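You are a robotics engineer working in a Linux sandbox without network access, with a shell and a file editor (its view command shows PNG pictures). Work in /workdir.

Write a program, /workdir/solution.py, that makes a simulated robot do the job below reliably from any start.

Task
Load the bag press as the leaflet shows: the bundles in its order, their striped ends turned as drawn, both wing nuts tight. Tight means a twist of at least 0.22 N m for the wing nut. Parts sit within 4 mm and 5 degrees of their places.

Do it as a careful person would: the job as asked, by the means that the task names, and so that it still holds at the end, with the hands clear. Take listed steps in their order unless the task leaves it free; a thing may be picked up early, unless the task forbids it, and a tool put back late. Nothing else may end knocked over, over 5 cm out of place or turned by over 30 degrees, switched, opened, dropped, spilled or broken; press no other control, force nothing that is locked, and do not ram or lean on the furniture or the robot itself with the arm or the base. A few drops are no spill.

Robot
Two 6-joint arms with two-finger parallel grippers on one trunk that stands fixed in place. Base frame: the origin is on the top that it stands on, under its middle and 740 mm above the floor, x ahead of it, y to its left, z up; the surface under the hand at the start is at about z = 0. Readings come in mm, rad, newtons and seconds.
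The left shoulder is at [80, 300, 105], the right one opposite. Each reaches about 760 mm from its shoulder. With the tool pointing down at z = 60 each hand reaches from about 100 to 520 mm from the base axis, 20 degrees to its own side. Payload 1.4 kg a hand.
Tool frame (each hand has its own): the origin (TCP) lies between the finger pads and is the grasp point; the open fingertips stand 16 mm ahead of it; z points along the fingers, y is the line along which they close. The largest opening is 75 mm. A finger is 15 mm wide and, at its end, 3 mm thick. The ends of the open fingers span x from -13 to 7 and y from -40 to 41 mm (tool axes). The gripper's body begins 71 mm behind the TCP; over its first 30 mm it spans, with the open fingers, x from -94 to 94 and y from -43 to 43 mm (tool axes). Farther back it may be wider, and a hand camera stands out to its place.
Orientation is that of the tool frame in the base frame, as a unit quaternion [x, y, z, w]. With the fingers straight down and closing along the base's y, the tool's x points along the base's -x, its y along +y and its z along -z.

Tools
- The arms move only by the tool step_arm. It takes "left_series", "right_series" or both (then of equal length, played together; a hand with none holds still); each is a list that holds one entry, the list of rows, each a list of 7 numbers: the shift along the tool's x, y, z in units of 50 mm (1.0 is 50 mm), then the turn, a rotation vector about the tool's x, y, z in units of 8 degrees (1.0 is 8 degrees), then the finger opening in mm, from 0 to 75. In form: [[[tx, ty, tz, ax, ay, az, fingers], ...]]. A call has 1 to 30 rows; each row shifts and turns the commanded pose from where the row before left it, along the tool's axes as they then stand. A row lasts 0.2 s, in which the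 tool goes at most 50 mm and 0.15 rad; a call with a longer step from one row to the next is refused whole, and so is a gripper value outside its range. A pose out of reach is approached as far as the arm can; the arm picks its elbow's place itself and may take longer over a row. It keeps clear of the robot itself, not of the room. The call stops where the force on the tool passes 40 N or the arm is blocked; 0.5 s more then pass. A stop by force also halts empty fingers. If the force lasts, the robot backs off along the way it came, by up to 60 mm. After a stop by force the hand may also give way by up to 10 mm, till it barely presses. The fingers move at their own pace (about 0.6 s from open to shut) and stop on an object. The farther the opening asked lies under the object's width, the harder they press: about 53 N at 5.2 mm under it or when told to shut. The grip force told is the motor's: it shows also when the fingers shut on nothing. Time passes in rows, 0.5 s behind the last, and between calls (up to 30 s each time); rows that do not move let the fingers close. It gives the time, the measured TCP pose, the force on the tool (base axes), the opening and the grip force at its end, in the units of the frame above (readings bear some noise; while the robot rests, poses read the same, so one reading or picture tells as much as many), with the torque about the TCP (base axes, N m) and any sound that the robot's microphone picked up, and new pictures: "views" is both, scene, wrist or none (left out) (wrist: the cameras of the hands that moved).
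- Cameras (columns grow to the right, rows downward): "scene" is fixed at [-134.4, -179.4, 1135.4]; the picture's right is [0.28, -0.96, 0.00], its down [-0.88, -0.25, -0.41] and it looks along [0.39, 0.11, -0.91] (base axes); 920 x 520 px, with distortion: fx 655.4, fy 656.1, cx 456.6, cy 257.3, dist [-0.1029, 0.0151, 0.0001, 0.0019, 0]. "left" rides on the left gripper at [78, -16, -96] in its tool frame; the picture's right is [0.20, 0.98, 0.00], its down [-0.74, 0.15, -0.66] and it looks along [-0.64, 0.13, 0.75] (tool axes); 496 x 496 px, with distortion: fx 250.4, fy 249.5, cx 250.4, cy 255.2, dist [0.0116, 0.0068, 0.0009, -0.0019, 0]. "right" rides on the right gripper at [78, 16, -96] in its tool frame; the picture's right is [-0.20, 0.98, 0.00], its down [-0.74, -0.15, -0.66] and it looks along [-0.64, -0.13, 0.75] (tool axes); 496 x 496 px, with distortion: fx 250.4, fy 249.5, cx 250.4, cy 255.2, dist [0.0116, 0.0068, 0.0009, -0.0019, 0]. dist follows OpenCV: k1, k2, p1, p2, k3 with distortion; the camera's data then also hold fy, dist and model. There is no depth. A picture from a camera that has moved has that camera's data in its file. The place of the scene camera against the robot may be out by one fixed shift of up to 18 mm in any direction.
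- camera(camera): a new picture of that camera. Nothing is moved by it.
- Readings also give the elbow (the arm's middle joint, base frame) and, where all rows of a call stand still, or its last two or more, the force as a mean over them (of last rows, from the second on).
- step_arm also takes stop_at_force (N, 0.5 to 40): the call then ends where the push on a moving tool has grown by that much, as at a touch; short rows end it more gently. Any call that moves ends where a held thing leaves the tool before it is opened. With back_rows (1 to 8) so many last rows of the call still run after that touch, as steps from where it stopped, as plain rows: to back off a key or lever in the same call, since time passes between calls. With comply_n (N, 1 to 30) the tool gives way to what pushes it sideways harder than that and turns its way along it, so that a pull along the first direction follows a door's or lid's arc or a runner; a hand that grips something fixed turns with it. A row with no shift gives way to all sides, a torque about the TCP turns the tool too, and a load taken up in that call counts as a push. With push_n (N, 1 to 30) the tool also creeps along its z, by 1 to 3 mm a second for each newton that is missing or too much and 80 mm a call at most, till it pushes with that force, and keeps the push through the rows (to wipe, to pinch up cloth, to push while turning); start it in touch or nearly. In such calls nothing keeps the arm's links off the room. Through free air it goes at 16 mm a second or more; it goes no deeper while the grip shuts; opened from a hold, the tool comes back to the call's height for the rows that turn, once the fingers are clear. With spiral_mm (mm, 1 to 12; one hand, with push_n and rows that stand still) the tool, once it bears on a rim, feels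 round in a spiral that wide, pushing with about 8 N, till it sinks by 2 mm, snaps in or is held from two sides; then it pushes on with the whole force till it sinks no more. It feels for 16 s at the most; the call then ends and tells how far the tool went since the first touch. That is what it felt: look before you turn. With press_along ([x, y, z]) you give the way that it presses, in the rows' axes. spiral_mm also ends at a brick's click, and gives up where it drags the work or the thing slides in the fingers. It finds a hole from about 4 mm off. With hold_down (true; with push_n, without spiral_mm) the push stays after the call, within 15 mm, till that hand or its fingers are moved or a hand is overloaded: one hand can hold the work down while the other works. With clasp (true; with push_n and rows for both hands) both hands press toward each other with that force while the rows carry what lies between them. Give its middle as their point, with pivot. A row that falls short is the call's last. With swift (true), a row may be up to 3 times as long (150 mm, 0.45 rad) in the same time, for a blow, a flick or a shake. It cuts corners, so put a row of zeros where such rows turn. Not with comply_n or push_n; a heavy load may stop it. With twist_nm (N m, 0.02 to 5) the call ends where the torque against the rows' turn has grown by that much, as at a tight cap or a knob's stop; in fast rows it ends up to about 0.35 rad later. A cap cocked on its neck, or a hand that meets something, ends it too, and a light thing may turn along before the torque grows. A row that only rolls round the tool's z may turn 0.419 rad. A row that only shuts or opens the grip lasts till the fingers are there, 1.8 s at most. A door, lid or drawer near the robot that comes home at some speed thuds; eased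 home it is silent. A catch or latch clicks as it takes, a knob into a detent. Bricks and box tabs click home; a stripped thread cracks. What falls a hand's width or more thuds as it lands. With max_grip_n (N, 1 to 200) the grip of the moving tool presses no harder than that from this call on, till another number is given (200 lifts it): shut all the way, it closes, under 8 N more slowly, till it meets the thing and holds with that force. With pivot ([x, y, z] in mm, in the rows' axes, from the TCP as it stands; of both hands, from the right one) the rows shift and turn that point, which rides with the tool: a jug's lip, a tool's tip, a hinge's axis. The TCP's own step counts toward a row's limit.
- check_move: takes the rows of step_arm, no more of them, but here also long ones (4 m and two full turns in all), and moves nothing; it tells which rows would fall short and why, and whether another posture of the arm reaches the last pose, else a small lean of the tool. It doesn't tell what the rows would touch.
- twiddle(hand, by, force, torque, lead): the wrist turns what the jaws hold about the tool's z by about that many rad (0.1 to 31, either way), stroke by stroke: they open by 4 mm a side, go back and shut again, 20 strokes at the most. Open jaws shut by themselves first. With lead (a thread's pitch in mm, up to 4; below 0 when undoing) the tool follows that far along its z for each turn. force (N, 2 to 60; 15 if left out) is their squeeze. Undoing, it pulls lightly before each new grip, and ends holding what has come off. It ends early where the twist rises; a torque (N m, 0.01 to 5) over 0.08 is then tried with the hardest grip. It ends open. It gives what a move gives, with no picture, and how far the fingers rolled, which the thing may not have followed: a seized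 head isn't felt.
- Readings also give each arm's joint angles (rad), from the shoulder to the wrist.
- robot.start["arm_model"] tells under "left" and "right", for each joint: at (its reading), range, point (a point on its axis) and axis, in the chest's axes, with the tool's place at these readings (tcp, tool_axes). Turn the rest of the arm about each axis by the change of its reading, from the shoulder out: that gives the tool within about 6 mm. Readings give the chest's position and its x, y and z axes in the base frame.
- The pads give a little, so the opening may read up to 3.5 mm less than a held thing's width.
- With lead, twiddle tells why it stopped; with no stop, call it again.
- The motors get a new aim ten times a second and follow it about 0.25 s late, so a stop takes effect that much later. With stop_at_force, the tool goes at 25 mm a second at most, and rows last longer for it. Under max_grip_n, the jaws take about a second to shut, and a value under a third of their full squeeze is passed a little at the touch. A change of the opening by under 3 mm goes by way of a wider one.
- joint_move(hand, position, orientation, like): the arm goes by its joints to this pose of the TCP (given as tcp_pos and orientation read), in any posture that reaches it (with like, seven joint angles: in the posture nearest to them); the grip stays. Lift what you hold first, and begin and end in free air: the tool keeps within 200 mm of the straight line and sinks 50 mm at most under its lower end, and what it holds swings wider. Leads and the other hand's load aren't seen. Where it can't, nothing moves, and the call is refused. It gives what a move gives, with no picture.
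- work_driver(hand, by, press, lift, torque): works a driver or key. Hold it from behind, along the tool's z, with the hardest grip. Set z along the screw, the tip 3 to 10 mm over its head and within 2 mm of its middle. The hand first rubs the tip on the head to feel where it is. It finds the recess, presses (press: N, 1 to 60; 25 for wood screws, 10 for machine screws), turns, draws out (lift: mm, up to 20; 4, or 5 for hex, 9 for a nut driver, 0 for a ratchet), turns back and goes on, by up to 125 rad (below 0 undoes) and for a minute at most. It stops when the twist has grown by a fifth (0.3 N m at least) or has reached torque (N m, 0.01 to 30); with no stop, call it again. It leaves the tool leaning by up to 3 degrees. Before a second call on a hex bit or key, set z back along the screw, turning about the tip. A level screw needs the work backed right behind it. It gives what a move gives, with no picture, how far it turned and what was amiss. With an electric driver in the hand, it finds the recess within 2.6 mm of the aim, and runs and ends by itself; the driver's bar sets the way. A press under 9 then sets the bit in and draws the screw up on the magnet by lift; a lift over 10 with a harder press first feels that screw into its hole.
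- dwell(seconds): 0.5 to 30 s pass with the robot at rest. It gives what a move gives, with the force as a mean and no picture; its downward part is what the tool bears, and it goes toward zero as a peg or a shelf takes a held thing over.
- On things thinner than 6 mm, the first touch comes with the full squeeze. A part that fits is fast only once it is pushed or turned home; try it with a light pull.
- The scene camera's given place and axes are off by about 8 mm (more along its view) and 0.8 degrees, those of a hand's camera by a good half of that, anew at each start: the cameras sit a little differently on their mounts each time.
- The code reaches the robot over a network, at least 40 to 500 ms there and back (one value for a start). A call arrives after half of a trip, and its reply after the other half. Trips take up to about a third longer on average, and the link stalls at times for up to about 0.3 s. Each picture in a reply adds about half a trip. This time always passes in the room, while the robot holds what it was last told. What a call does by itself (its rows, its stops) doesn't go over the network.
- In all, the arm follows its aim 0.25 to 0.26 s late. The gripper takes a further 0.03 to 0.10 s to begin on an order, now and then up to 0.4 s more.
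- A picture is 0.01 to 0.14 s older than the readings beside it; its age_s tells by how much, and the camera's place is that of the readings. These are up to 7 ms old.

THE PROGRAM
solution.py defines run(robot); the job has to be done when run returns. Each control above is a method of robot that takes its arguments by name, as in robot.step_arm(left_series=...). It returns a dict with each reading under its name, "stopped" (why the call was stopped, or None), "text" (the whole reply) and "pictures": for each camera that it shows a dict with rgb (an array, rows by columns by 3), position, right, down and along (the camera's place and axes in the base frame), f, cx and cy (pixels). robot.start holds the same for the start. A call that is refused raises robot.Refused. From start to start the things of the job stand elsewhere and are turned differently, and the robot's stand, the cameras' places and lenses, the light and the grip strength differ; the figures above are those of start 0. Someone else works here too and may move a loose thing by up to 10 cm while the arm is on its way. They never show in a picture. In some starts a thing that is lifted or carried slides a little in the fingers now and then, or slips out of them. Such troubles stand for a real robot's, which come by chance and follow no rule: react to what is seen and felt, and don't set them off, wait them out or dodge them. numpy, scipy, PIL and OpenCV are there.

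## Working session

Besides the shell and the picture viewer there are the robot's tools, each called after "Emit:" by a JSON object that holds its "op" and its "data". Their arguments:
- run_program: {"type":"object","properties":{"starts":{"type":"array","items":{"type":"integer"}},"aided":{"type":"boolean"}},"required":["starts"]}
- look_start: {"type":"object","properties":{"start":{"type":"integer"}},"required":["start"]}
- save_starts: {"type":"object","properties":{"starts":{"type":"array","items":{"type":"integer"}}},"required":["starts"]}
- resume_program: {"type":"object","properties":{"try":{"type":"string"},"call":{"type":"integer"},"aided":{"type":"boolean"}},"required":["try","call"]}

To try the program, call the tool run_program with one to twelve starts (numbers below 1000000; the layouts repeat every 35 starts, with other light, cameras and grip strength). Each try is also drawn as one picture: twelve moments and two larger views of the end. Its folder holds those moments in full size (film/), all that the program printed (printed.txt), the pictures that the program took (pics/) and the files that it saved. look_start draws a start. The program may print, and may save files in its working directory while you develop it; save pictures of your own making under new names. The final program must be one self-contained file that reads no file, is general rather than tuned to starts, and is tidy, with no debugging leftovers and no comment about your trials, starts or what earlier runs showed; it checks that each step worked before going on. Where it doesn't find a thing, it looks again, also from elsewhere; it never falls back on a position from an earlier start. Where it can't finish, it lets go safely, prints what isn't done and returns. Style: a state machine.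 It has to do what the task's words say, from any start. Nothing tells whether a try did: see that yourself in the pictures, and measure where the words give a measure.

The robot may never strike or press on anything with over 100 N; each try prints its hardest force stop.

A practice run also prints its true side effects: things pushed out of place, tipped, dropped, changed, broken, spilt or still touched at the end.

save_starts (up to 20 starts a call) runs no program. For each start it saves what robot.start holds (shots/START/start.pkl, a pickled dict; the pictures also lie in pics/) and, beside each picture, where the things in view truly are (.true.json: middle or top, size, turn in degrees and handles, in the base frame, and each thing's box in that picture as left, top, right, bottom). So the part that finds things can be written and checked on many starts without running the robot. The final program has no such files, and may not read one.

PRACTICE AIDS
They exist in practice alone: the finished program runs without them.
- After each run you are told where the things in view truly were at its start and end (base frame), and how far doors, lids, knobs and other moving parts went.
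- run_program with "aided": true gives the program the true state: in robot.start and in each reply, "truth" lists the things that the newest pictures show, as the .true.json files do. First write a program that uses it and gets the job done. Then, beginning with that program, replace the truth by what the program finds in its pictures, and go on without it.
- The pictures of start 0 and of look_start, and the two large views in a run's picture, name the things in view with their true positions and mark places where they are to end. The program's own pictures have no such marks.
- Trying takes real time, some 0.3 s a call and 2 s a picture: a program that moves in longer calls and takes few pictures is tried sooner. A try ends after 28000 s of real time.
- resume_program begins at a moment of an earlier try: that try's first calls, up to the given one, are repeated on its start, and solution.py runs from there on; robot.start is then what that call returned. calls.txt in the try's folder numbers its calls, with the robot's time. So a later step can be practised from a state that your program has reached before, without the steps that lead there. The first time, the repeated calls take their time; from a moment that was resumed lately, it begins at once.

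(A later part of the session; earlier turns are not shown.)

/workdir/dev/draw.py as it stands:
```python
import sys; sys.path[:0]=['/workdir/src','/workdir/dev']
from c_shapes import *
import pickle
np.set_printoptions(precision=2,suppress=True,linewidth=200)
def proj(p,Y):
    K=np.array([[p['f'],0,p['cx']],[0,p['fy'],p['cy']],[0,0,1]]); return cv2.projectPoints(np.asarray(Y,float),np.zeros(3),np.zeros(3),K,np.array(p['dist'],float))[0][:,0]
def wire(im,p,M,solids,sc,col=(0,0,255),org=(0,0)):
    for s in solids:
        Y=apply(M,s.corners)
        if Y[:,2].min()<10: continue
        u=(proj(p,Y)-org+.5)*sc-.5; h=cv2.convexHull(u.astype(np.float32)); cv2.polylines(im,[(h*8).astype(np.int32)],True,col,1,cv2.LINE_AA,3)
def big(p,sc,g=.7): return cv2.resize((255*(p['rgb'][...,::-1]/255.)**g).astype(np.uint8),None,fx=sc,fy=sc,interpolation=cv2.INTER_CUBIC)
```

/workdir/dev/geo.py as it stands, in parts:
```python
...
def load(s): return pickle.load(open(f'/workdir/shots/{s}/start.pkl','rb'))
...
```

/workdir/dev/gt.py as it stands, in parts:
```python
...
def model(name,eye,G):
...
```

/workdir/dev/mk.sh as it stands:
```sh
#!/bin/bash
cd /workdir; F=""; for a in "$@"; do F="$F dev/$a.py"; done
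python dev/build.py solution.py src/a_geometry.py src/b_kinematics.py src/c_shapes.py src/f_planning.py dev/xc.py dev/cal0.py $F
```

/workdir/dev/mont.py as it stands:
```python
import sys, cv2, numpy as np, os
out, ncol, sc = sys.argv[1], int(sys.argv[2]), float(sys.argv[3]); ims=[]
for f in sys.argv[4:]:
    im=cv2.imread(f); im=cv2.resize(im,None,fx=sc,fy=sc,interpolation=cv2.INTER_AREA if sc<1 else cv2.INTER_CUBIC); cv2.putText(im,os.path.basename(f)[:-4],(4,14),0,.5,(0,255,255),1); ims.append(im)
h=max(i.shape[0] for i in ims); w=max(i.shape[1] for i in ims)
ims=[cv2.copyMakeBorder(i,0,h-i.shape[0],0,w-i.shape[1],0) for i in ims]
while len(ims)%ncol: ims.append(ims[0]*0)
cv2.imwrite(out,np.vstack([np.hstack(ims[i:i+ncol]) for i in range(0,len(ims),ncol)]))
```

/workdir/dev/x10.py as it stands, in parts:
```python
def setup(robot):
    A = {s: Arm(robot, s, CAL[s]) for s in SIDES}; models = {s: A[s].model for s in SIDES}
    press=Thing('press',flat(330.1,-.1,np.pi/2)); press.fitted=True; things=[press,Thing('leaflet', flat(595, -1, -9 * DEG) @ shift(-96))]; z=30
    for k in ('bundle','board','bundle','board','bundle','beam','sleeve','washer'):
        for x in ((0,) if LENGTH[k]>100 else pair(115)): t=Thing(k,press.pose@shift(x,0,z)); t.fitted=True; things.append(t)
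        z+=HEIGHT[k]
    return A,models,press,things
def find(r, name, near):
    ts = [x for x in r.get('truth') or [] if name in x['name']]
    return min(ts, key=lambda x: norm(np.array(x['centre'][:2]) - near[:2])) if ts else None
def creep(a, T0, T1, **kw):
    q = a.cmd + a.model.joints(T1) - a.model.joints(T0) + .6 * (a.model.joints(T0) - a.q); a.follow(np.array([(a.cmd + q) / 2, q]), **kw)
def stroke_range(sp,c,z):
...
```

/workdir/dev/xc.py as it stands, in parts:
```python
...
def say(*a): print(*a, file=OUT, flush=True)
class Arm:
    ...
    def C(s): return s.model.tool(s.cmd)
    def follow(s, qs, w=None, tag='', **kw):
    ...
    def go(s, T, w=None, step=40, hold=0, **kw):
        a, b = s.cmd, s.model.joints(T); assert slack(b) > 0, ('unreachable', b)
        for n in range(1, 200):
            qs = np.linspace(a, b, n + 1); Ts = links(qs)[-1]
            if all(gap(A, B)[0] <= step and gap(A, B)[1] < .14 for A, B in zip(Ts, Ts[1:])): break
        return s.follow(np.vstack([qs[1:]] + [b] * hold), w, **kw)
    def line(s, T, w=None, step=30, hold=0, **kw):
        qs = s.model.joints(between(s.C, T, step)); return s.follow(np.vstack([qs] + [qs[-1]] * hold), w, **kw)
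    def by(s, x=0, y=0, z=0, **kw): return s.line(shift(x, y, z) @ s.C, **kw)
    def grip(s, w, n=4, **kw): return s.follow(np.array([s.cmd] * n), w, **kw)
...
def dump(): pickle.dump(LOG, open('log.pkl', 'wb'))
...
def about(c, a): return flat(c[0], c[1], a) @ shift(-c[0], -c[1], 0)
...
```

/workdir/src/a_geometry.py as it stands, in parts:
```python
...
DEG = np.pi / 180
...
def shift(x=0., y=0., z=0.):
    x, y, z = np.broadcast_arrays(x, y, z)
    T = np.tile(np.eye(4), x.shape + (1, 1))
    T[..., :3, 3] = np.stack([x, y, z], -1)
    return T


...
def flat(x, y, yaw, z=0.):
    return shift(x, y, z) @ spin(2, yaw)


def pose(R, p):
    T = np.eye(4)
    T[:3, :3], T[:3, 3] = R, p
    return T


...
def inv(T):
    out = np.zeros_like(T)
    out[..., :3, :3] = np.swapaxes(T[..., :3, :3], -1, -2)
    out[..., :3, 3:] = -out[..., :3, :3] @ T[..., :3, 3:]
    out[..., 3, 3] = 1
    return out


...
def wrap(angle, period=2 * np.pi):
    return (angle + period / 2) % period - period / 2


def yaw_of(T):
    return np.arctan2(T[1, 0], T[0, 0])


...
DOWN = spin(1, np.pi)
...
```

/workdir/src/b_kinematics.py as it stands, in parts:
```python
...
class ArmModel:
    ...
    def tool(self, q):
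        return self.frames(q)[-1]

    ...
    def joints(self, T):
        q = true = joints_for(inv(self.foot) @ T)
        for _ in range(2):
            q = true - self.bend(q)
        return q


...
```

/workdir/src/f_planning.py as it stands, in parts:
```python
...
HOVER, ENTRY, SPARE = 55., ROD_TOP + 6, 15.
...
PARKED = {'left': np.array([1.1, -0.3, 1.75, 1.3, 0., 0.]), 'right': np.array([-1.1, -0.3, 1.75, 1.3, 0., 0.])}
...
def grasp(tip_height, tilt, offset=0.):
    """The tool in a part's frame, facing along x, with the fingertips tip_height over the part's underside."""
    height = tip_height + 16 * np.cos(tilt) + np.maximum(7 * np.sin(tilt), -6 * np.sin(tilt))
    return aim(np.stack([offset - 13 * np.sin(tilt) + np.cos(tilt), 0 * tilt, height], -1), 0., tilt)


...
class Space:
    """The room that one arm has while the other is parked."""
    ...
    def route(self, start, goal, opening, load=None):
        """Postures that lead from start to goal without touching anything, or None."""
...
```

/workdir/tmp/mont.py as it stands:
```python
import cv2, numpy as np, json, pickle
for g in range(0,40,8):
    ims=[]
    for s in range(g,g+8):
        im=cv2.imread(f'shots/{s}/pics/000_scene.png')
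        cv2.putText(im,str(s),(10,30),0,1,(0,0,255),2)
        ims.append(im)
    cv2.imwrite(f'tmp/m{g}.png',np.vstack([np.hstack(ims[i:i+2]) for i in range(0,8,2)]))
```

Emit:
{"op": "resume_program", "data": {"try": "022_start0", "call": 330, "aided": true}}

```text
start 0: the program ran to its end; ended at 736 s after 62 calls; force stops 0; side effects: pr nut1 is still touched; picture: runs/024_start0/film.png
truly, at the start (base frame, mm): orange bundle middle [385.0, 299.0, 10.0], turned -3.0 degrees; press board middle [247.0, -235.0, 5.0], turned -179.0 degrees; purple bundle middle [289.0, 188.0, 10.0], turned 12.0 degrees; press board middle [413.0, -356.0, 5.0], turned 6.0 degrees; pink bundle middle [268.0, 394.0, 10.0], turned -168.0 degrees; top beam middle [298.0, -488.0, 9.0], turned -162.0 degrees; spacer sleeve middle [421.0, -54.0, 15.0], turned 66.0 degrees; spacer sleeve middle [412.0, 217.0, 15.0], turned -18.0 degrees; thick washer middle [97.0, -145.0, 4.0], turned -83.0 degrees; thick washer middle [175.0, 31.0, 4.0], turned 167.0 degrees; wing nut middle [211.0, 96.0, 13.0], turned -10.0 degrees; wing nut middle [243.0, -143.0, 13.0], turned 100.0 degrees; blotting paper ream middle [650.0, 440.0, 15.0], turned -88.0 degrees; leaflet middle [595.0, -1.0, 133.0], turned -99.0 degrees
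truly, at the end (base frame, mm): orange bundle middle [329.0, -1.0, 40.0], turned -90.0 degrees; press board middle [331.0, 0.0, 54.0], turned -90.0 degrees; purple bundle middle [330.0, -1.0, 69.0], turned 89.0 degrees; press board middle [330.0, 1.0, 83.0], turned 90.0 degrees; pink bundle middle [332.0, 1.0, 98.0], turned -89.0 degrees; top beam middle [329.0, -1.0, 118.0], turned -90.0 degrees; spacer sleeve middle [330.0, -115.0, 139.0], turned 1.0 degrees; spacer sleeve middle [329.0, 115.0, 145.0], turned -1.0 degrees; thick washer middle [329.0, -115.0, 159.0], turned 128.0 degrees; wing nut middle [211.0, 96.0, 13.0], turned -10.0 degrees; wing nut middle [330.0, -115.0, 176.0], turned 29.0 degrees; leaflet middle [595.0, -1.0, 133.0], turned -99.0 degrees
```

```bash
cd /workdir; grep "^   " runs/024*/out.txt | cut -c1-150 | paste - - 
```

```text
    grip 52.5 {'name': 'wing nut', 'centre': [330.0, -115.0, 176.0], 'size': [54.0, 21.0, 26.0], 'yaw': 27.0, 'tilt': 0, 'foot_top_z': [163.0, 189.0]}	    -3 cmd -60.0 hand -61.4 -0.11 29.0 
    -3 cmd -57.0 hand -58.2 -0.14 32.0 	    -3 cmd -54.0 hand -55.4 -0.17 35.0 
    -3 cmd -51.0 hand -52.2 -0.13 38.0 	    -3 cmd -48.0 hand -49.5 -0.12 41.0 
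    -3 cmd -45.0 hand -46.7 -0.15 44.0 	    +4 cmd -49.0 hand -48.7 0.03 42.0 
    +4 cmd -53.0 hand -53.0 0.12 37.0 	    +4 cmd -57.0 hand -56.9 0.14 33.0 
    +1 cmd -58.0 hand -58.0 0.17 32.0 	    +1 cmd -59.0 hand -59.0 0.15 31.0 
    +1 cmd -60.0 hand -60.1 0.15 30.0 	    +1 cmd -61.0 hand -60.6 0.12 29.0 
    +1 cmd -62.0 hand -61.7 0.13 29.0 	    +1 cmd -63.0 hand -62.6 0.16 28.0 
    +1 cmd -64.0 hand -63.4 0.15 27.0 	    +1 cmd -65.0 hand -64.6 0.13 26.0 
    +1 cmd -66.0 hand -65.7 0.14 25.0 	    +1 cmd -67.0 hand -66.6 0.15 24.0 
    +1 cmd -68.0 hand -67.5 0.15 23.0 	    +1 cmd -69.0 hand -68.4 0.31 22.0 
    -3 cmd -66.0 hand -67.4 -0.09 23.0 	    -3 cmd -63.0 hand -64.7 -0.09 26.0 
    -3 cmd -60.0 hand -61.8 -0.11 29.0 	    -3 cmd -57.0 hand -58.7 -0.13 32.0 
    -3 cmd -54.0 hand -55.6 -0.08 35.0 	    -3 cmd -51.0 hand -52.7 -0.09 38.0 
    +4 cmd -55.0 hand -55.1 0.08 35.0 	    +4 cmd -59.0 hand -58.9 0.1 31.0 
    +4 cmd -63.0 hand -62.9 0.14 28.0 	    +1 cmd -64.0 hand -63.6 0.15 27.0 
    +1 cmd -65.0 hand -64.9 0.14 26.0 	    +1 cmd -66.0 hand -65.7 0.18 25.0 
    +1 cmd -67.0 hand -66.8 0.2 24.0 	    +1 cmd -68.0 hand -67.5 0.13 23.0 
    +1 cmd -69.0 hand -68.6 0.33 22.0 	    +1 cmd -70.0 hand -68.6 0.58 22.0 
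    +1 cmd -71.0 hand -68.9 0.7 22.0 	    +1 cmd -72.0 hand -69.0 0.78 22.0 
    +1 cmd -73.0 hand -69.4 0.77 22.0 	    +1 cmd -74.0 hand -69.6 0.77 22.0 
    +1 cmd -75.0 hand -70.0 0.82 22.0 	    +1 cmd -76.0 hand -70.4 0.81 22.0 
    +1 cmd -77.0 hand -71.0 1.02 22.0 	    -1 cmd -76.0 hand -71.0 0.73 22.0 
    -1 cmd -75.0 hand -71.1 0.54 22.0 	    -1 cmd -74.0 hand -71.3 0.12 22.0 
    -1 cmd -73.0 hand -71.0 -0.02 22.0 	    -1 cmd -72.0 hand -70.3 -0.04 23.0 
    -1 cmd -71.0 hand -69.3 -0.12 24.0 	    -1 cmd -70.0 hand -68.8 -0.07 25.0 
    -1 cmd -69.0 hand -67.8 -0.08 26.0 	    -1 cmd -68.0 hand -66.6 -0.07 27.0 
    -1 cmd -67.0 hand -66.1 -0.12 27.0 	    -1 cmd -66.0 hand -65.3 -0.09 28.0 
    -1 cmd -65.0 hand -64.4 -0.11 29.0 	
```

```bash
cd /workdir; tail -1 runs/024*/calls.txt; cat > dev/x13.py <<'E'
BAND=np.array([4,8,8,10,8,10])/1000
def run(robot):
    A,models,press,things=setup(robot)
    def sync(a): a.cmd=np.clip(a.cmd,a.q-BAND,a.q+BAND)
    def travel(a, q, load=None, w=None, **kw):
        way = Space(models, a.side, things).route(a.cmd, q, a.w if w is None else w, load); assert way is not None
        for k, b in enumerate(way): a.go(a.model.tool(b), w=w, tag='travel', **(kw if k == len(way) - 1 else {}))
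    try:
        a=A['left']; a.grip(70); a.by(z=30); c=(press.pose@shift(115))[:2,3]
        tilt,lo,hi=stroke_range(Space(models,'left',things),c,183); say(np.degrees([tilt,lo,hi]))
        G=grasp(3.,tilt); P=flat(211,96,-10*DEG); goal=flat(*c,hi,172)
        travel(a,a.model.joints(shift(z=HOVER)@P@G),w=40); T=P@G
        a.line(shift(z=4) @ T, step=15, tag='down'); sync(a); creep(a, shift(z=4) @ T, T, tag='at'); a.grip(0, views='wrist', tag='grip'); a.line(shift(z=HOVER) @ T, views='wrist', tag='lift'); say(find(a.r,'nut',P[:3,3]))
        at = lambda z, d=(0, 0): shift(*d, z - goal[2, 3]) @ goal @ G
        travel(a,a.model.joints(at(190)),load=('nut',inv(G)),views='wrist')
        for d in [(0, 0), (1.2, 0), (-1.2, 0), (0, 1.2), (0, -1.2), (1.2, 1.2), (-1.2, -1.2), (1.2, -1.2), (-1.2, 1.2)]:
            a.line(at(184, d), step=5, tag='over'); sync(a); zs = (184, 181, 178.5, 175, 171)
            for z0, z1 in zip(zs, zs[1:]):
                if z1 > 176: creep(a, at(z0, d), at(z1, d), tag='creep', views='wrist')
                else: a.by(z=z1 - z0, step=2, tag='enter', views='wrist')
            x = find(a.r, 'nut', c); say(x)
            if x['foot_top_z'][0] < 173.6 and x['tilt'] < 2: break
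        a.by(z=-2); yaw=hi; z=172.; total=0; tight=0
        for k in range(40):
            n=int((yaw-lo)/(6*DEG)); C=a.C
            if z>165: a.follow(a.model.joints(np.array([shift(z=-1.5*j/60)@about(c,-j*6*DEG)@C for j in range(1,n+1)])),tag='turn',views='wrist'); total+=n*6; tq=[a.r['left_ft_torque'][2]]
            else:
                tq=[]
                for j in range(n//2):
                    a.follow(a.model.joints(np.array([shift(z=-1.5*i/60)@about(c,-i*6*DEG)@a.C for i in (1,2,2)])),tag='turn',views='wrist' if j==n//2-1 else 'none'); total+=12; tq.append(a.r['left_ft_torque'][2])
                    if tq[-1]>.9: tight=1; break
            w=a.r['left_gripper_width']; a.grip(68,tag='open',views='wrist'); lo_=yaw_of(a.C@DOWN); x=find(a.r,'nut',c); say('   ',total,x['foot_top_z'][0],x['yaw'],w,tq,np.round((a.q-a.cmd)*1000)); sync(a)
            if tight: break
            z=x['foot_top_z'][0]; psi=x['yaw']*DEG
            yaw=max(y for y in np.arange(lo,hi+.01,DEG) if abs(wrap(y-psi,np.pi))<20*DEG or abs(wrap(y-psi,np.pi))>83*DEG)
            h=4 if abs(wrap(yaw-psi,np.pi))<1 else 7
            a.follow(a.model.joints(flat(*c,np.linspace(lo_,yaw,int((yaw-lo_)/.13)+2),z)@grasp(h,tilt)),tag='back'); sync(a); a.grip(0,tag='shut')
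        a.by(z=30); travel(a,PARKED['left'])
    finally: dump()
E
bash dev/mk.sh x10 x13
```

```text
392 735.8 s step_arm
```

Emit:
{"op": "resume_program", "data": {"try": "024_start0", "call": 392, "aided": true}}

```text
start 0: the program ran to its end; ended at 1060 s after 178 calls; force stops 0; side effects: none; picture: runs/025_start0/film.png
truly, at the start (base frame, mm): orange bundle middle [385.0, 299.0, 10.0], turned -3.0 degrees; press board middle [247.0, -235.0, 5.0], turned -179.0 degrees; purple bundle middle [289.0, 188.0, 10.0], turned 12.0 degrees; press board middle [413.0, -356.0, 5.0], turned 6.0 degrees; pink bundle middle [268.0, 394.0, 10.0], turned -168.0 degrees; top beam middle [298.0, -488.0, 9.0], turned -162.0 degrees; spacer sleeve middle [421.0, -54.0, 15.0], turned 66.0 degrees; spacer sleeve middle [412.0, 217.0, 15.0], turned -18.0 degrees; thick washer middle [97.0, -145.0, 4.0], turned -83.0 degrees; thick washer middle [175.0, 31.0, 4.0], turned 167.0 degrees; wing nut middle [211.0, 96.0, 13.0], turned -10.0 degrees; wing nut middle [243.0, -143.0, 13.0], turned 100.0 degrees; blotting paper ream middle [650.0, 440.0, 15.0], turned -88.0 degrees; leaflet middle [595.0, -1.0, 133.0], turned -99.0 degrees
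truly, at the end (base frame, mm): orange bundle middle [329.0, -1.0, 40.0], turned -90.0 degrees; press board middle [331.0, 0.0, 54.0], turned -90.0 degrees; purple bundle middle [330.0, -1.0, 68.0], turned 89.0 degrees; press board middle [331.0, 1.0, 82.0], turned 90.0 degrees; pink bundle middle [332.0, 1.0, 97.0], turned -89.0 degrees; top beam middle [330.0, -1.0, 116.0], turned -90.0 degrees; spacer sleeve middle [330.0, -114.0, 140.0], turned 1.0 degrees; spacer sleeve middle [331.0, 115.0, 140.0], turned -3.0 degrees; thick washer middle [331.0, 116.0, 159.0], turned 0.0 degrees; thick washer middle [329.0, -115.0, 159.0], turned 128.0 degrees; wing nut middle [330.0, 115.0, 176.0], turned 20.0 degrees; wing nut middle [330.0, -115.0, 176.0], turned 29.0 degrees
```

```bash
cd /workdir; grep "^   \|^{" runs/025*/out.txt | cut -c1-170 
```

```text
{'name': 'wing nut', 'centre': [210.0, 98.0, 63.0], 'size': [54.0, 21.0, 26.0], 'yaw': -10.0, 'tilt': 0, 'foot_top_z': [50.0, 76.0]}
{'name': 'wing nut', 'centre': [328.0, 114.0, 189.0], 'size': [54.0, 21.0, 26.0], 'yaw': 30.0, 'tilt': 1, 'foot_top_z': [176.0, 202.0]}
{'name': 'wing nut', 'centre': [328.0, 113.0, 189.0], 'size': [54.0, 21.0, 26.0], 'yaw': 30.0, 'tilt': 0, 'foot_top_z': [176.0, 202.0]}
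{'name': 'wing nut', 'centre': [326.0, 114.0, 189.0], 'size': [54.0, 21.0, 26.0], 'yaw': 30.0, 'tilt': 0, 'foot_top_z': [176.0, 202.0]}
{'name': 'wing nut', 'centre': [327.0, 115.0, 189.0], 'size': [54.0, 21.0, 26.0], 'yaw': 30.0, 'tilt': 0, 'foot_top_z': [176.0, 202.0]}
{'name': 'wing nut', 'centre': [328.0, 113.0, 189.0], 'size': [54.0, 21.0, 26.0], 'yaw': 30.0, 'tilt': 0, 'foot_top_z': [176.0, 202.0]}
{'name': 'wing nut', 'centre': [330.0, 115.0, 185.0], 'size': [54.0, 21.0, 26.0], 'yaw': 30.0, 'tilt': 0, 'foot_top_z': [172.0, 198.0]}
    126 171.0 -97.0 20.0 [0.09] [-5. -2. -1. -1. -3. -4.]
    222 171.0 166.0 52.2 [-0.02] [ -4.   3.  -1.  -1. -10.   5.]
    324 170.0 63.0 18.5 [0.07] [ -4.  -2.   5.  -8.  -8. -12.]
    402 170.0 -15.0 52.2 [0.05] [ -4.  -5.   3.  -7.  -9. -15.]
    504 170.0 -119.0 18.5 [0.12] [-4.  2. -3. -2. -6. -5.]
    576 169.0 170.0 52.2 [0.12] [-1. -5.  3. -7. -5. -6.]
    684 169.0 59.0 18.5 [0.09] [-3. -1.  2. -4. -4. -5.]
    756 169.0 -12.0 52.0 [0.1] [ 2. -3.  3. -6. -2. -5.]
    858 168.0 -117.0 18.5 [0.07] [-2. -3.  2. -5. -5. -8.]
    936 168.0 166.0 52.0 [0.13] [-1.  0. -0. -3. -2. -5.]
    1038 167.0 63.0 18.5 [0.07] [ -1.  -1.   8. -10.  -5.  -7.]
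    1116 167.0 -14.0 52.2 [0.11] [  3.  -3.   6. -12.   1.  -7.]
    1218 167.0 -119.0 18.5 [0.1] [-0.  2. -1. -1. -2. -2.]
    1290 166.0 170.0 52.2 [0.04] [ 3. -2.  3. -3. -0.  1.]
    1398 166.0 59.0 18.5 [0.06] [-3.  2. -1. -2. -9. -9.]
    1470 166.0 -12.0 52.0 [0.1] [-1. -3.  5. -7. -6. -9.]
    1572 165.0 -116.0 18.5 [0.1] [ -2.  -2.   4.  -7.  -7. -11.]
    1644 165.0 172.0 52.2 [0.04, 0.12, 0.03, 0.08, 0.05, 0.05] [ 3. -2.  7. -5. -3.  0.]
    1752 164.0 61.0 18.5 [0.11, 0.06, 0.02, 0.03, 0.1, 0.09, 0.1, 0.06, 0.07] [ 1. -1.  3. -3. -2.  2.]
    1824 164.0 -10.0 52.2 [0.06, 0.06, 0.07, 0.09, 0.01, 0.06] [ 0.  0.  2. -1.  2. -3.]
    1932 164.0 -120.0 18.5 [0.08, 0.09, 0.07, 0.09, 0.12, 0.09, 0.09, 0.05, 0.04] [-2. -1. -2. -1. -3. -5.]
    2004 163.0 169.0 52.2 [0.06, 0.1, 0.13, 0.06, 0.08, 0.1] [ 1. -5.  3. -4. -4. -1.]
    2112 163.0 60.0 18.5 [0.08, 0.0, 0.07, 0.18, 0.1, 0.14, 0.12, 0.11, 0.18] [ 2. -2.  2. -1. -1. -4.]
    2160 163.0 20.0 52.2 [0.12, 0.13, 0.16, 1.08] [  4.  -3.   4. -10.   0.  -7.]
```

```bash
cd /workdir
python dev/mont.py tmp/a.png 3 .62 $(for s in 3 4 6 13 18 23 27 29 37; do ls shots/$s/pics/*scene.png; done)
```

```text
(no output)
```

View /workdir/tmp/a.png

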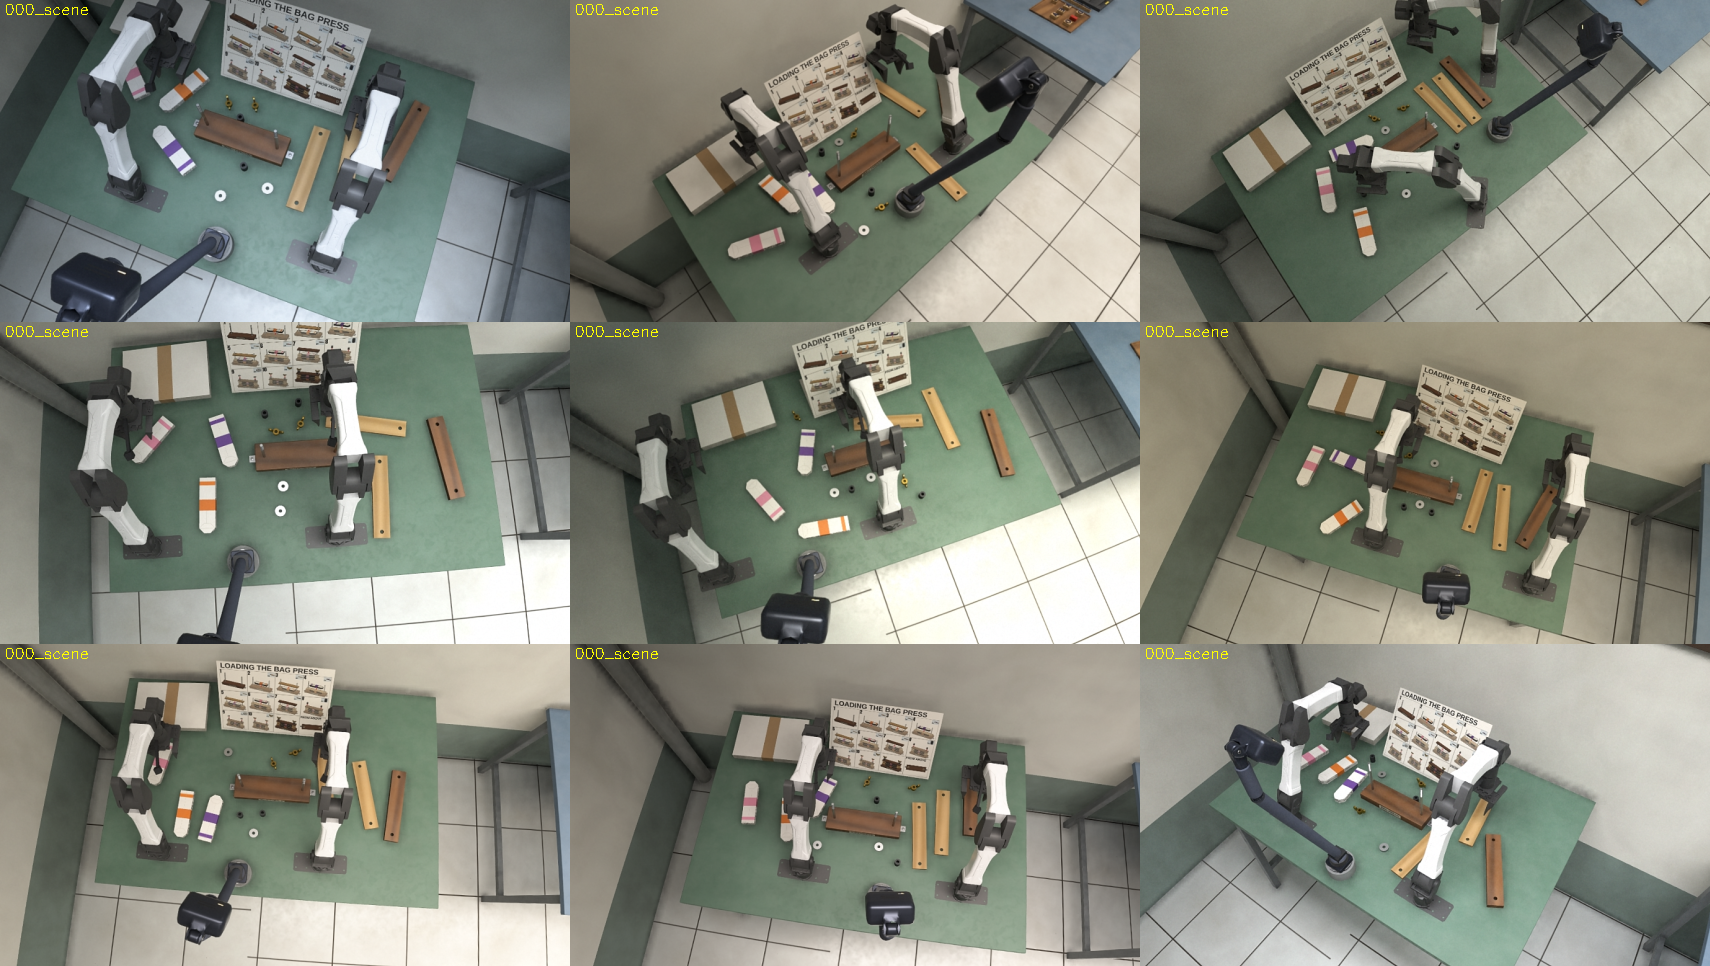

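```bash
cd /workdir; cat > tmp/q.py <<'E'
import sys; sys.path[:0]=['/workdir/src','/workdir/dev']
from draw import *
def back(s,pts,z):
    p=pickle.load(open(f'shots/{s}/start.pkl','rb'))['pictures']['scene']; K=np.array([[p['f'],0,p['cx']],[0,p['fy'],p['cy']],[0,0,1]])
    xy=cv2.undistortPoints((np.array(pts,float)/.62).reshape(-1,1,2),K,np.array(p['dist'],float))[:,0]; d=np.c_[xy,np.ones(len(xy))]@np.array([p['right'],p['down'],p['along']]); o=np.array(p['position'])
    print(s,(o+d*((z-o[2])/d[:,2:])).round()[:,:2].tolist())
back(13,[(93,640-322),(92,560-322)],-740); back(13,[(110,591-322),(504,565-322),(468,326-322),(112,350-322)],0)
back(18,[(692-570,640-322),(685-570,600-322)],-740);back(18,[(720-570,617-322),(1060-570,503-322),(682-570,407-322)],0)
back(4,[(640-570,320),(600-570,260)],-740)
back(23,[(1210-1140,500-322),(1170-1140,620-322)],-740)
for s in range(35):
    r=pickle.load(open(f'shots/{s}/start.pkl','rb')); print(s,np.round(r['left_tcp_pos']).astype(int),np.round(r['right_tcp_pos']).astype(int),end=' | ' if s%3<2 else '\n')
E
python tmp/q.py
```

```text
13 [[-373.0, 862.0], [38.0, 854.0]]
13 [[-57.0, 417.0], [-78.0, -880.0], [783.0, -898.0], [788.0, 407.0]]
18 [[-100.0, 806.0], [118.0, 800.0]]
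18 [[-53.0, 343.0], [-59.0, -947.0], [787.0, 333.0]]
4 [[615.0, 1140.0], [1059.0, 1195.0]]
23 [[127.0, 1490.0], [-582.0, 1398.0]]
0 [400 297 122] [ 400 -298  131] | 1 [398 297 132] [ 398 -297  131] | 2 [398 297 132] [ 398 -298  131]
3 [399 298 134] [ 399 -298  131] | 4 [399 297 116] [ 399 -298  131] | 5 [399 297 132] [ 399 -298  131]
6 [400 298 119] [ 309 -298  130] | 7 [398 298 134] [ 398 -298  131] | 8 [399 298 132] [ 398 -297  131]
9 [398 298 136] [ 399 -298  131] | 10 [399 297 133] [ 398 -297  131] | 11 [398 297 133] [ 397 -298  132]
12 [400 297 114] [ 399 -298  131] | 13 [399 298 123] [ 398 -299  131] | 14 [399 297 128] [ 400 -298  130]
15 [399 297 121] [ 399 -297  131] | 16 [399 297 128] [ 399 -297  131] | 17 [397 297 133] [ 400 -298  131]
18 [398 297 134] [ 398 -297  131] | 19 [398 300 132] [ 398 -297  131] | 20 [400 297 115] [ 399 -298  131]
21 [398 297 136] [ 398 -297  131] | 22 [400 297 117] [ 397 -297  131] | 23 [400 297 115] [ 399 -298  131]
24 [397 298 132] [ 399 -297  131] | 25 [397 297 138] [ 397 -297  130] | 26 [398 298 134] [ 399 -298  131]
27 [398 298 132] [ 400 -298  131] | 28 [399 297 128] [ 398 -297  131] | 29 [399 297 118] [ 397 -297  132]
30 [400 297 116] [ 399 -298  131] | 31 [399 297 119] [ 400 -297  130] | 32 [399 297 132] [ 398 -298  131]
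33 [399 297 122] [ 399 -299  131] | 34 [398 297 132] [ 398 -298  131] | 
```

```bash
cd /workdir; cat > tmp/q.py <<'E'
import sys; sys.path[:0]=['/workdir/src','/workdir/dev']
from draw import *
L=pickle.load(open('runs/017_start0/log.pkl','rb'))
P=[(i,t,sd,r) for i,(t,sd,c,r) in enumerate(L) if sd in r['pictures']]
print(' '.join(f'{i}{t[:2]}' for i,t,sd,r in P))
E
python tmp/q.py
```

```text
4tr 6at 7gr 8li 10tr 11lo 12se 14aw 16tr 18at 19gr 20li 22tr 24cr 25cr 26en 27en 28lo 29se 31aw 33tr 35at 36gr 37li 45tr 47at 48gr 49li 51tr 52lo 53se 55aw 57tr 59at 60gr 61li 63tr 65cr 66cr 67en 68en 69lo 70se 72aw 74tr 76at 77gr 78li 84tr 86at 87gr 88li 90tr 91lo 92se 94aw 96tr 98at 99gr 100li 102tr 104cr 105cr 106en 107en 108lo 109se 111aw 113tr 115at 116gr 117li 119tr 121cr 122cr 123en 124en 126cr 127cr 128en 129en 130lo 131se 133aw 135tr 137at 138gr 139li 141tr 143cr 144cr 145en 146en 147lo 148se 150aw 153tr 155at 156gr 157li 159tr 161cr 162cr 163en 164en 165lo 166se 168aw 171tr 173at 174gr 175li 177tr 179cr 180cr 181en 182en 184cr 185cr 186en 187en 189cr 190cr 191en 192en 194cr 195cr 196en 197en 199cr 200cr 201en 202en 204cr 205cr 206en 207en 209cr 210cr 211en 212en 213lo 214se 216aw 218tr 220at 221gr 222li 224tr 226cr 227cr 228en 229en
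```

```bash
cd /workdir; cat > tmp/q.py <<'E'
import sys; sys.path[:0]=['/workdir/src','/workdir/dev']
from draw import *
L=pickle.load(open('runs/017_start0/log.pkl','rb'))
ims=[L[i][3]['pictures'][L[i][1]]['rgb'][:400,:,::-1] for i in (4,10,14,16,25,94,105,113,122,171,180,227)]
cv2.imwrite('tmp/a.png',np.vstack([np.hstack(ims[k:k+4]) for k in (0,4,8)]))
E
python tmp/q.py
```

```text
(no output)
```

View /workdir/tmp/a.png

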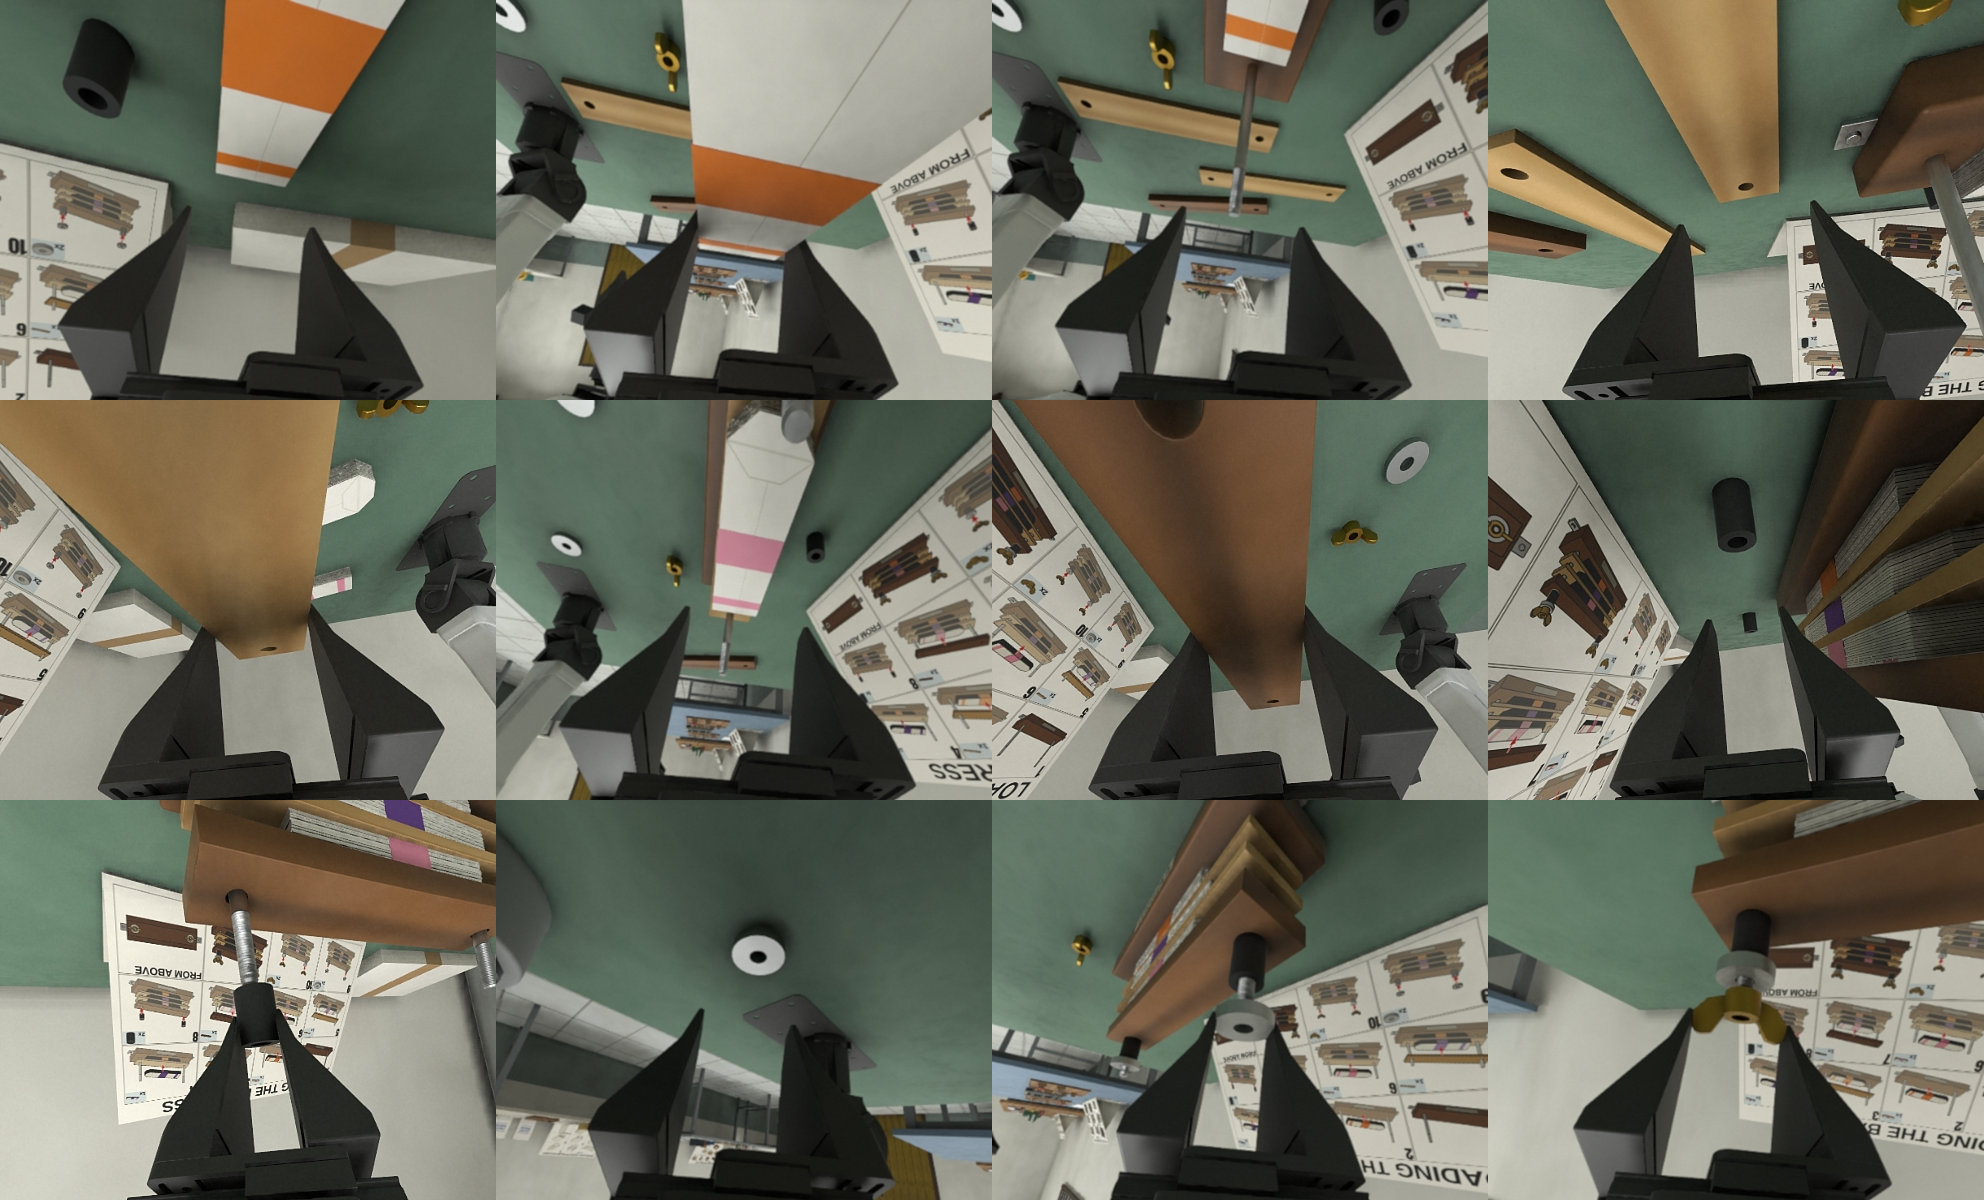

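```bash
cd /workdir; ls tmp; cat dev/hand.py | head -30; python - <<'E'
import pickle,numpy as np
np.set_printoptions(precision=2,suppress=True,linewidth=200)
m=pickle.load(open('tmp/mounts.pkl','rb')); c=pickle.load(open('tmp/cal.pkl','rb'))
print(type(m),len(m),type(c)); 
for k in list(m)[:4] if isinstance(m,dict) else range(3): print(k,m[k])
for k in c: print(k,np.array(c[k])[18:] if not isinstance(c[k],dict) else {s:np.array(v)[18:] for s,v in c[k].items()})
E
```

```text
a.png
b.png
cal.pkl
lay.png
lay.py
leaf.png
m0.png
m16.png
m24.png
m32.png
m8.png
mont.py
mounts.pkl
p0.txt
p1.txt
q.py
stat.py
t.py
top.png
top.py
from gt import *
from errm import nominal, grav
path='runs/005_start1'
_,V,sc=loadrun(path); objs,Ts,g=pickle.load(open(path+'/gt.pkl','rb')); PM={}
def tool(sd,q,p): return flat(*BASE[sd],0)@twist(p[3])@fk((0,0),q+p[0]+p[2]*grav(q))
for sd in BASE:
    C=nominal(sd,V); D=[(q,T) for (s,S,q,r),T in zip(V,Ts) if s==sd]
    def f(x):
        p=x.reshape(4,6); o=[]
        for q,T in D:
            P=tool(sd,q,p)@twist(p[1])@C; o.append(np.r_[T[:3,3]-P[:3,3],np.degrees(rotvec(T[:3,:3]@P[:3,:3].T))*5])
        return np.r_[np.ravel(o)*2,p[0]/.05,p[1,:3]/4,p[1,3:]/.01,p[2]/.05,p[3,:3]/15,p[3,3:]/[.02,.02,1e-4]]
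    p=least_squares(f,np.zeros(24),x_scale='jac',loss='soft_l1').x.reshape(4,6); PM[sd]=(p,C); print(sd,p[1,:3])
L=[r for sd,_,r in pickle.load(open('runs/006_start1/log.pkl','rb')) if 'right' in r['pictures']]
ims=[]
for k,ax in ((0,0),(2,1),(3,1),(7,0),(9,1),(10,1)):
    r=L[k]; S=Shot(r['pictures']['right']); p,C=PM['right']; T=tool('right',own('right',r['right_joint angles']),p)@twist(p[1])@C
    H=tool('left',own('left',r['left_joint angles']),PM['left'][0])
    u,v=np.meshgrid(np.arange(-130,130,.5),np.arange(-230,30,.5)); X=np.zeros(u.shape+(3,)); X[...,ax]=u; X[...,2]=v
    if ax==1: X[...,0]=0
    M=inv(T)@H; print(k,'eye in tool',inv(M)[:3,3],r['left_gripper_width'])
    im=sample(S.rgb,S.project(apply(M,X))); im=(255*(np.clip(im,0,255)/255)**.55).astype(np.uint8)[...,::-1].copy()
    for a in range(-120,121,20): 
        cv2.putText(im,str(a),(int((a+130)*2)-10,515),0,.35,(0,0,255))
        for b in range(-220,21,20): cv2.circle(im,((a+130)*2,(b+230)*2),1,(0,0,255),-1); cv2.putText(im,str(b),(0,(b+230)*2+3),0,.35,(0,0,255))
    ims.append(im)
cv2.imwrite('tmp/a.png',np.vstack([np.hstack(ims[:3]),np.hstack(ims[3:])]))
<class 'list'> 8 <class 'dict'>
0 ('left', array([[   0.2 ,   -0.74,   -0.65,   80.44],
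       [   0.98,    0.15,    0.14,  -16.87],
       [  -0.  ,   -0.66,    0.75, -105.51],
       [   0.  ,    0.  ,    0.  ,    1.  ]]), array([[[104.45, 126.83, 111.07],
        [103.91, 127.02, 110.15],
        [104.03, 126.5 , 110.9 ],
        ...,
        [ 98.47, 116.88, 103.3 ],
        [100.41, 121.73, 107.09],
        [102.72, 124.23, 109.68]],

       [[104.82, 126.97, 111.17],
        [105.01, 126.68, 111.15],
        [105.63, 126.53, 111.29],
        ...,
        [101.18, 117.8 , 106.57],
        [103.5 , 120.86, 107.47],
        [107.16, 122.61, 108.77]],

       [[104.93, 125.91, 110.53],
        [103.88, 125.91, 110.53],
        [104.43, 126.68, 110.9 ],
        ...,
        [102.72, 122.1 , 108.77],
        [103.5 , 122.48, 108.77],
        [106.78, 122.61, 110.4 ]],

       ...,

       [[189.3 , 183.97, 181.74],
        [188.94, 182.76, 177.84],
        [189.3 , 182.76, 178.2 ],
        ...,
        [194.56, 192.07, 183.96],
        [194.88, 192.18, 183.96],
        [194.1 , 192.18, 182.37]],

       [[190.55, 183.97, 179.2 ],
        [189.3 , 183.97, 177.29],
        [188.94, 183.63, 177.84],
        ...,
        [194.88, 193.18, 184.3 ],
        [194.92, 193.18, 183.5 ],
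        [195.67, 192.96, 183.96]],

       [[190.55, 183.63, 177.29],
        [188.05, 183.23, 176.94],
        [188.05, 183.23, 177.29],
        ...,
        [194.1 , 193.18, 183.5 ],
        [196.04, 194.62, 184.64],
        [197.15, 195.39, 185.43]]], shape=(496, 496, 3), dtype=float32), {'position': array([323.9, 163.7, 313.2]), 'right': array([ 0.88, -0.41,  0.23]), 'down': array([-0.46, -0.62,  0.63]), 'along': array([-0.12, -0.67, -0.74]), 'f': 250.4, 'cx': 250.4, 'cy': 255.2, 'fy': 249.5, 'dist': array([ 0.01,  0.01,  0.  , -0.  ,  0.  ]), 'model': 'radial', 'age_s': 0.027})
1 ('right', array([[  -0.2 ,   -0.74,   -0.64,   75.97],
       [   0.98,   -0.15,   -0.14,   12.63],
       [   0.01,   -0.66,    0.75, -101.4 ],
       [   0.  ,    0.  ,    0.  ,    1.  ]]), array([[[108.94, 130.01, 109.18],
        [108.83, 130.62, 111.26],
        [109.81, 128.84, 110.09],
        ...,
        [107.38, 127.47, 107.11],
        [107.38, 126.91, 108.7 ],
        [107.38, 127.9 , 107.7 ]],

       [[109.6 , 131.75, 110.99],
        [109.08, 130.8 , 111.  ],
        [109.26, 127.71, 110.22],
        ...,
        [106.85, 127.61, 107.59],
        [107.38, 127.47, 108.11],
        [108.07, 126.91, 107.41]],

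       [[108.57, 130.55, 112.17],
        [107.74, 130.23, 111.66],
        [108.94, 127.44, 110.34],
        ...,
        [107.14, 127.61, 107.82],
        [107.38, 127.85, 107.41],
        [107.34, 127.17, 106.41]],

       ...,

       [[175.83, 169.17, 164.83],
        [176.08, 169.94, 164.89],
        [177.32, 171.67, 165.7 ],
        ...,
        [169.4 , 165.39, 159.36],
        [170.03, 165.57, 159.24],
        [168.76, 163.5 , 159.25]],

       [[175.65, 169.86, 164.09],
        [175.37, 169.69, 164.69],
        [175.68, 169.17, 164.7 ],
        ...,
        [169.4 , 164.77, 159.37],
        [169.32, 164.3 , 158.53],
        [169.57, 164.34, 158.64]],

       [[176.07, 170.09, 163.99],
        [174.95, 169.4 , 163.46],
        [174.58, 167.89, 163.25],
        ...,
        [170.93, 166.4 , 160.51],
        [171.22, 165.77, 160.23],
        [171.7 , 165.98, 160.93]]], shape=(496, 496, 3), dtype=float32), {'position': array([ 142.9, -192.5,  268.9]), 'right': array([0.83, 0.45, 0.33]), 'down': array([-0.02, -0.57,  0.82]), 'along': array([ 0.56, -0.69, -0.47]), 'f': 250.4, 'cx': 250.4, 'cy': 255.2, 'fy': 249.5, 'dist': array([ 0.01,  0.01,  0.  , -0.  ,  0.  ]), 'model': 'radial', 'age_s': 0.027})
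2 ('left', array([[  0.2 ,  -0.74,  -0.65,  78.61],
       [  0.98,   0.15,   0.14, -15.7 ],
       [ -0.  ,  -0.66,   0.75, -97.27],
       [  0.  ,   0.  ,   0.  ,   1.  ]]), array([[[114.97, 134.02, 121.51],
        [116.91, 137.49, 122.44],
        [116.42, 138.06, 123.06],
        ...,
        [112.46, 132.98, 118.81],
        [111.04, 128.9 , 116.21],
        [115.88, 129.7 , 118.6 ]],

       [[117.28, 137.25, 123.38],
        [116.08, 137.49, 122.94],
        [115.88, 137.97, 122.74],
        ...,
        [112.96, 126.05, 112.88],
        [112.55, 126.38, 112.68],
        [118.44, 127.9 , 116.18]],

       [[116.85, 137.82, 123.07],
        [115.97, 136.96, 123.06],
        [115.46, 136.12, 123.05],
        ...,
        [115.18, 126.22, 115.75],
        [113.4 , 126.53, 118.76],
        [122.06, 129.7 , 121.63]],

       ...,

       [[139.44, 135.8 , 132.26],
        [138.06, 134.85, 131.16],
        [140.1 , 134.97, 132.35],
        ...,
        [145.7 , 143.81, 138.7 ],
        [147.  , 145.41, 140.1 ],
        [149.2 , 146.29, 142.34]],

       [[140.38, 135.9 , 132.17],
        [135.93, 133.25, 128.88],
        [138.87, 135.  , 130.76],
        ...,
        [148.5 , 146.87, 141.45],
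        [148.29, 144.98, 138.65],
        [147.7 , 145.51, 139.98]],

       [[139.44, 137.39, 131.51],
        [136.28, 133.81, 128.04],
        [137.26, 134.42, 129.02],
        ...,
        [147.25, 143.86, 139.66],
        [147.67, 144.88, 138.96],
        [147.84, 145.79, 140.18]]], shape=(496, 496, 3), dtype=float32), {'position': array([324.5, 164.2, 312.2]), 'right': array([ 0.88, -0.41,  0.23]), 'down': array([-0.46, -0.62,  0.63]), 'along': array([-0.11, -0.67, -0.74]), 'f': 250.4, 'cx': 250.4, 'cy': 255.2, 'fy': 249.5, 'dist': array([ 0.01,  0.01,  0.  , -0.  ,  0.  ]), 'model': 'radial', 'age_s': 0.022})Traceback (most recent call last):
  File "<stdin>", line 6, in <module>
ValueError: setting an array element with a sequence. The requested array has an inhomogeneous shape after 2 dimensions. The detected shape was (13, 2) + inhomogeneous part.
```

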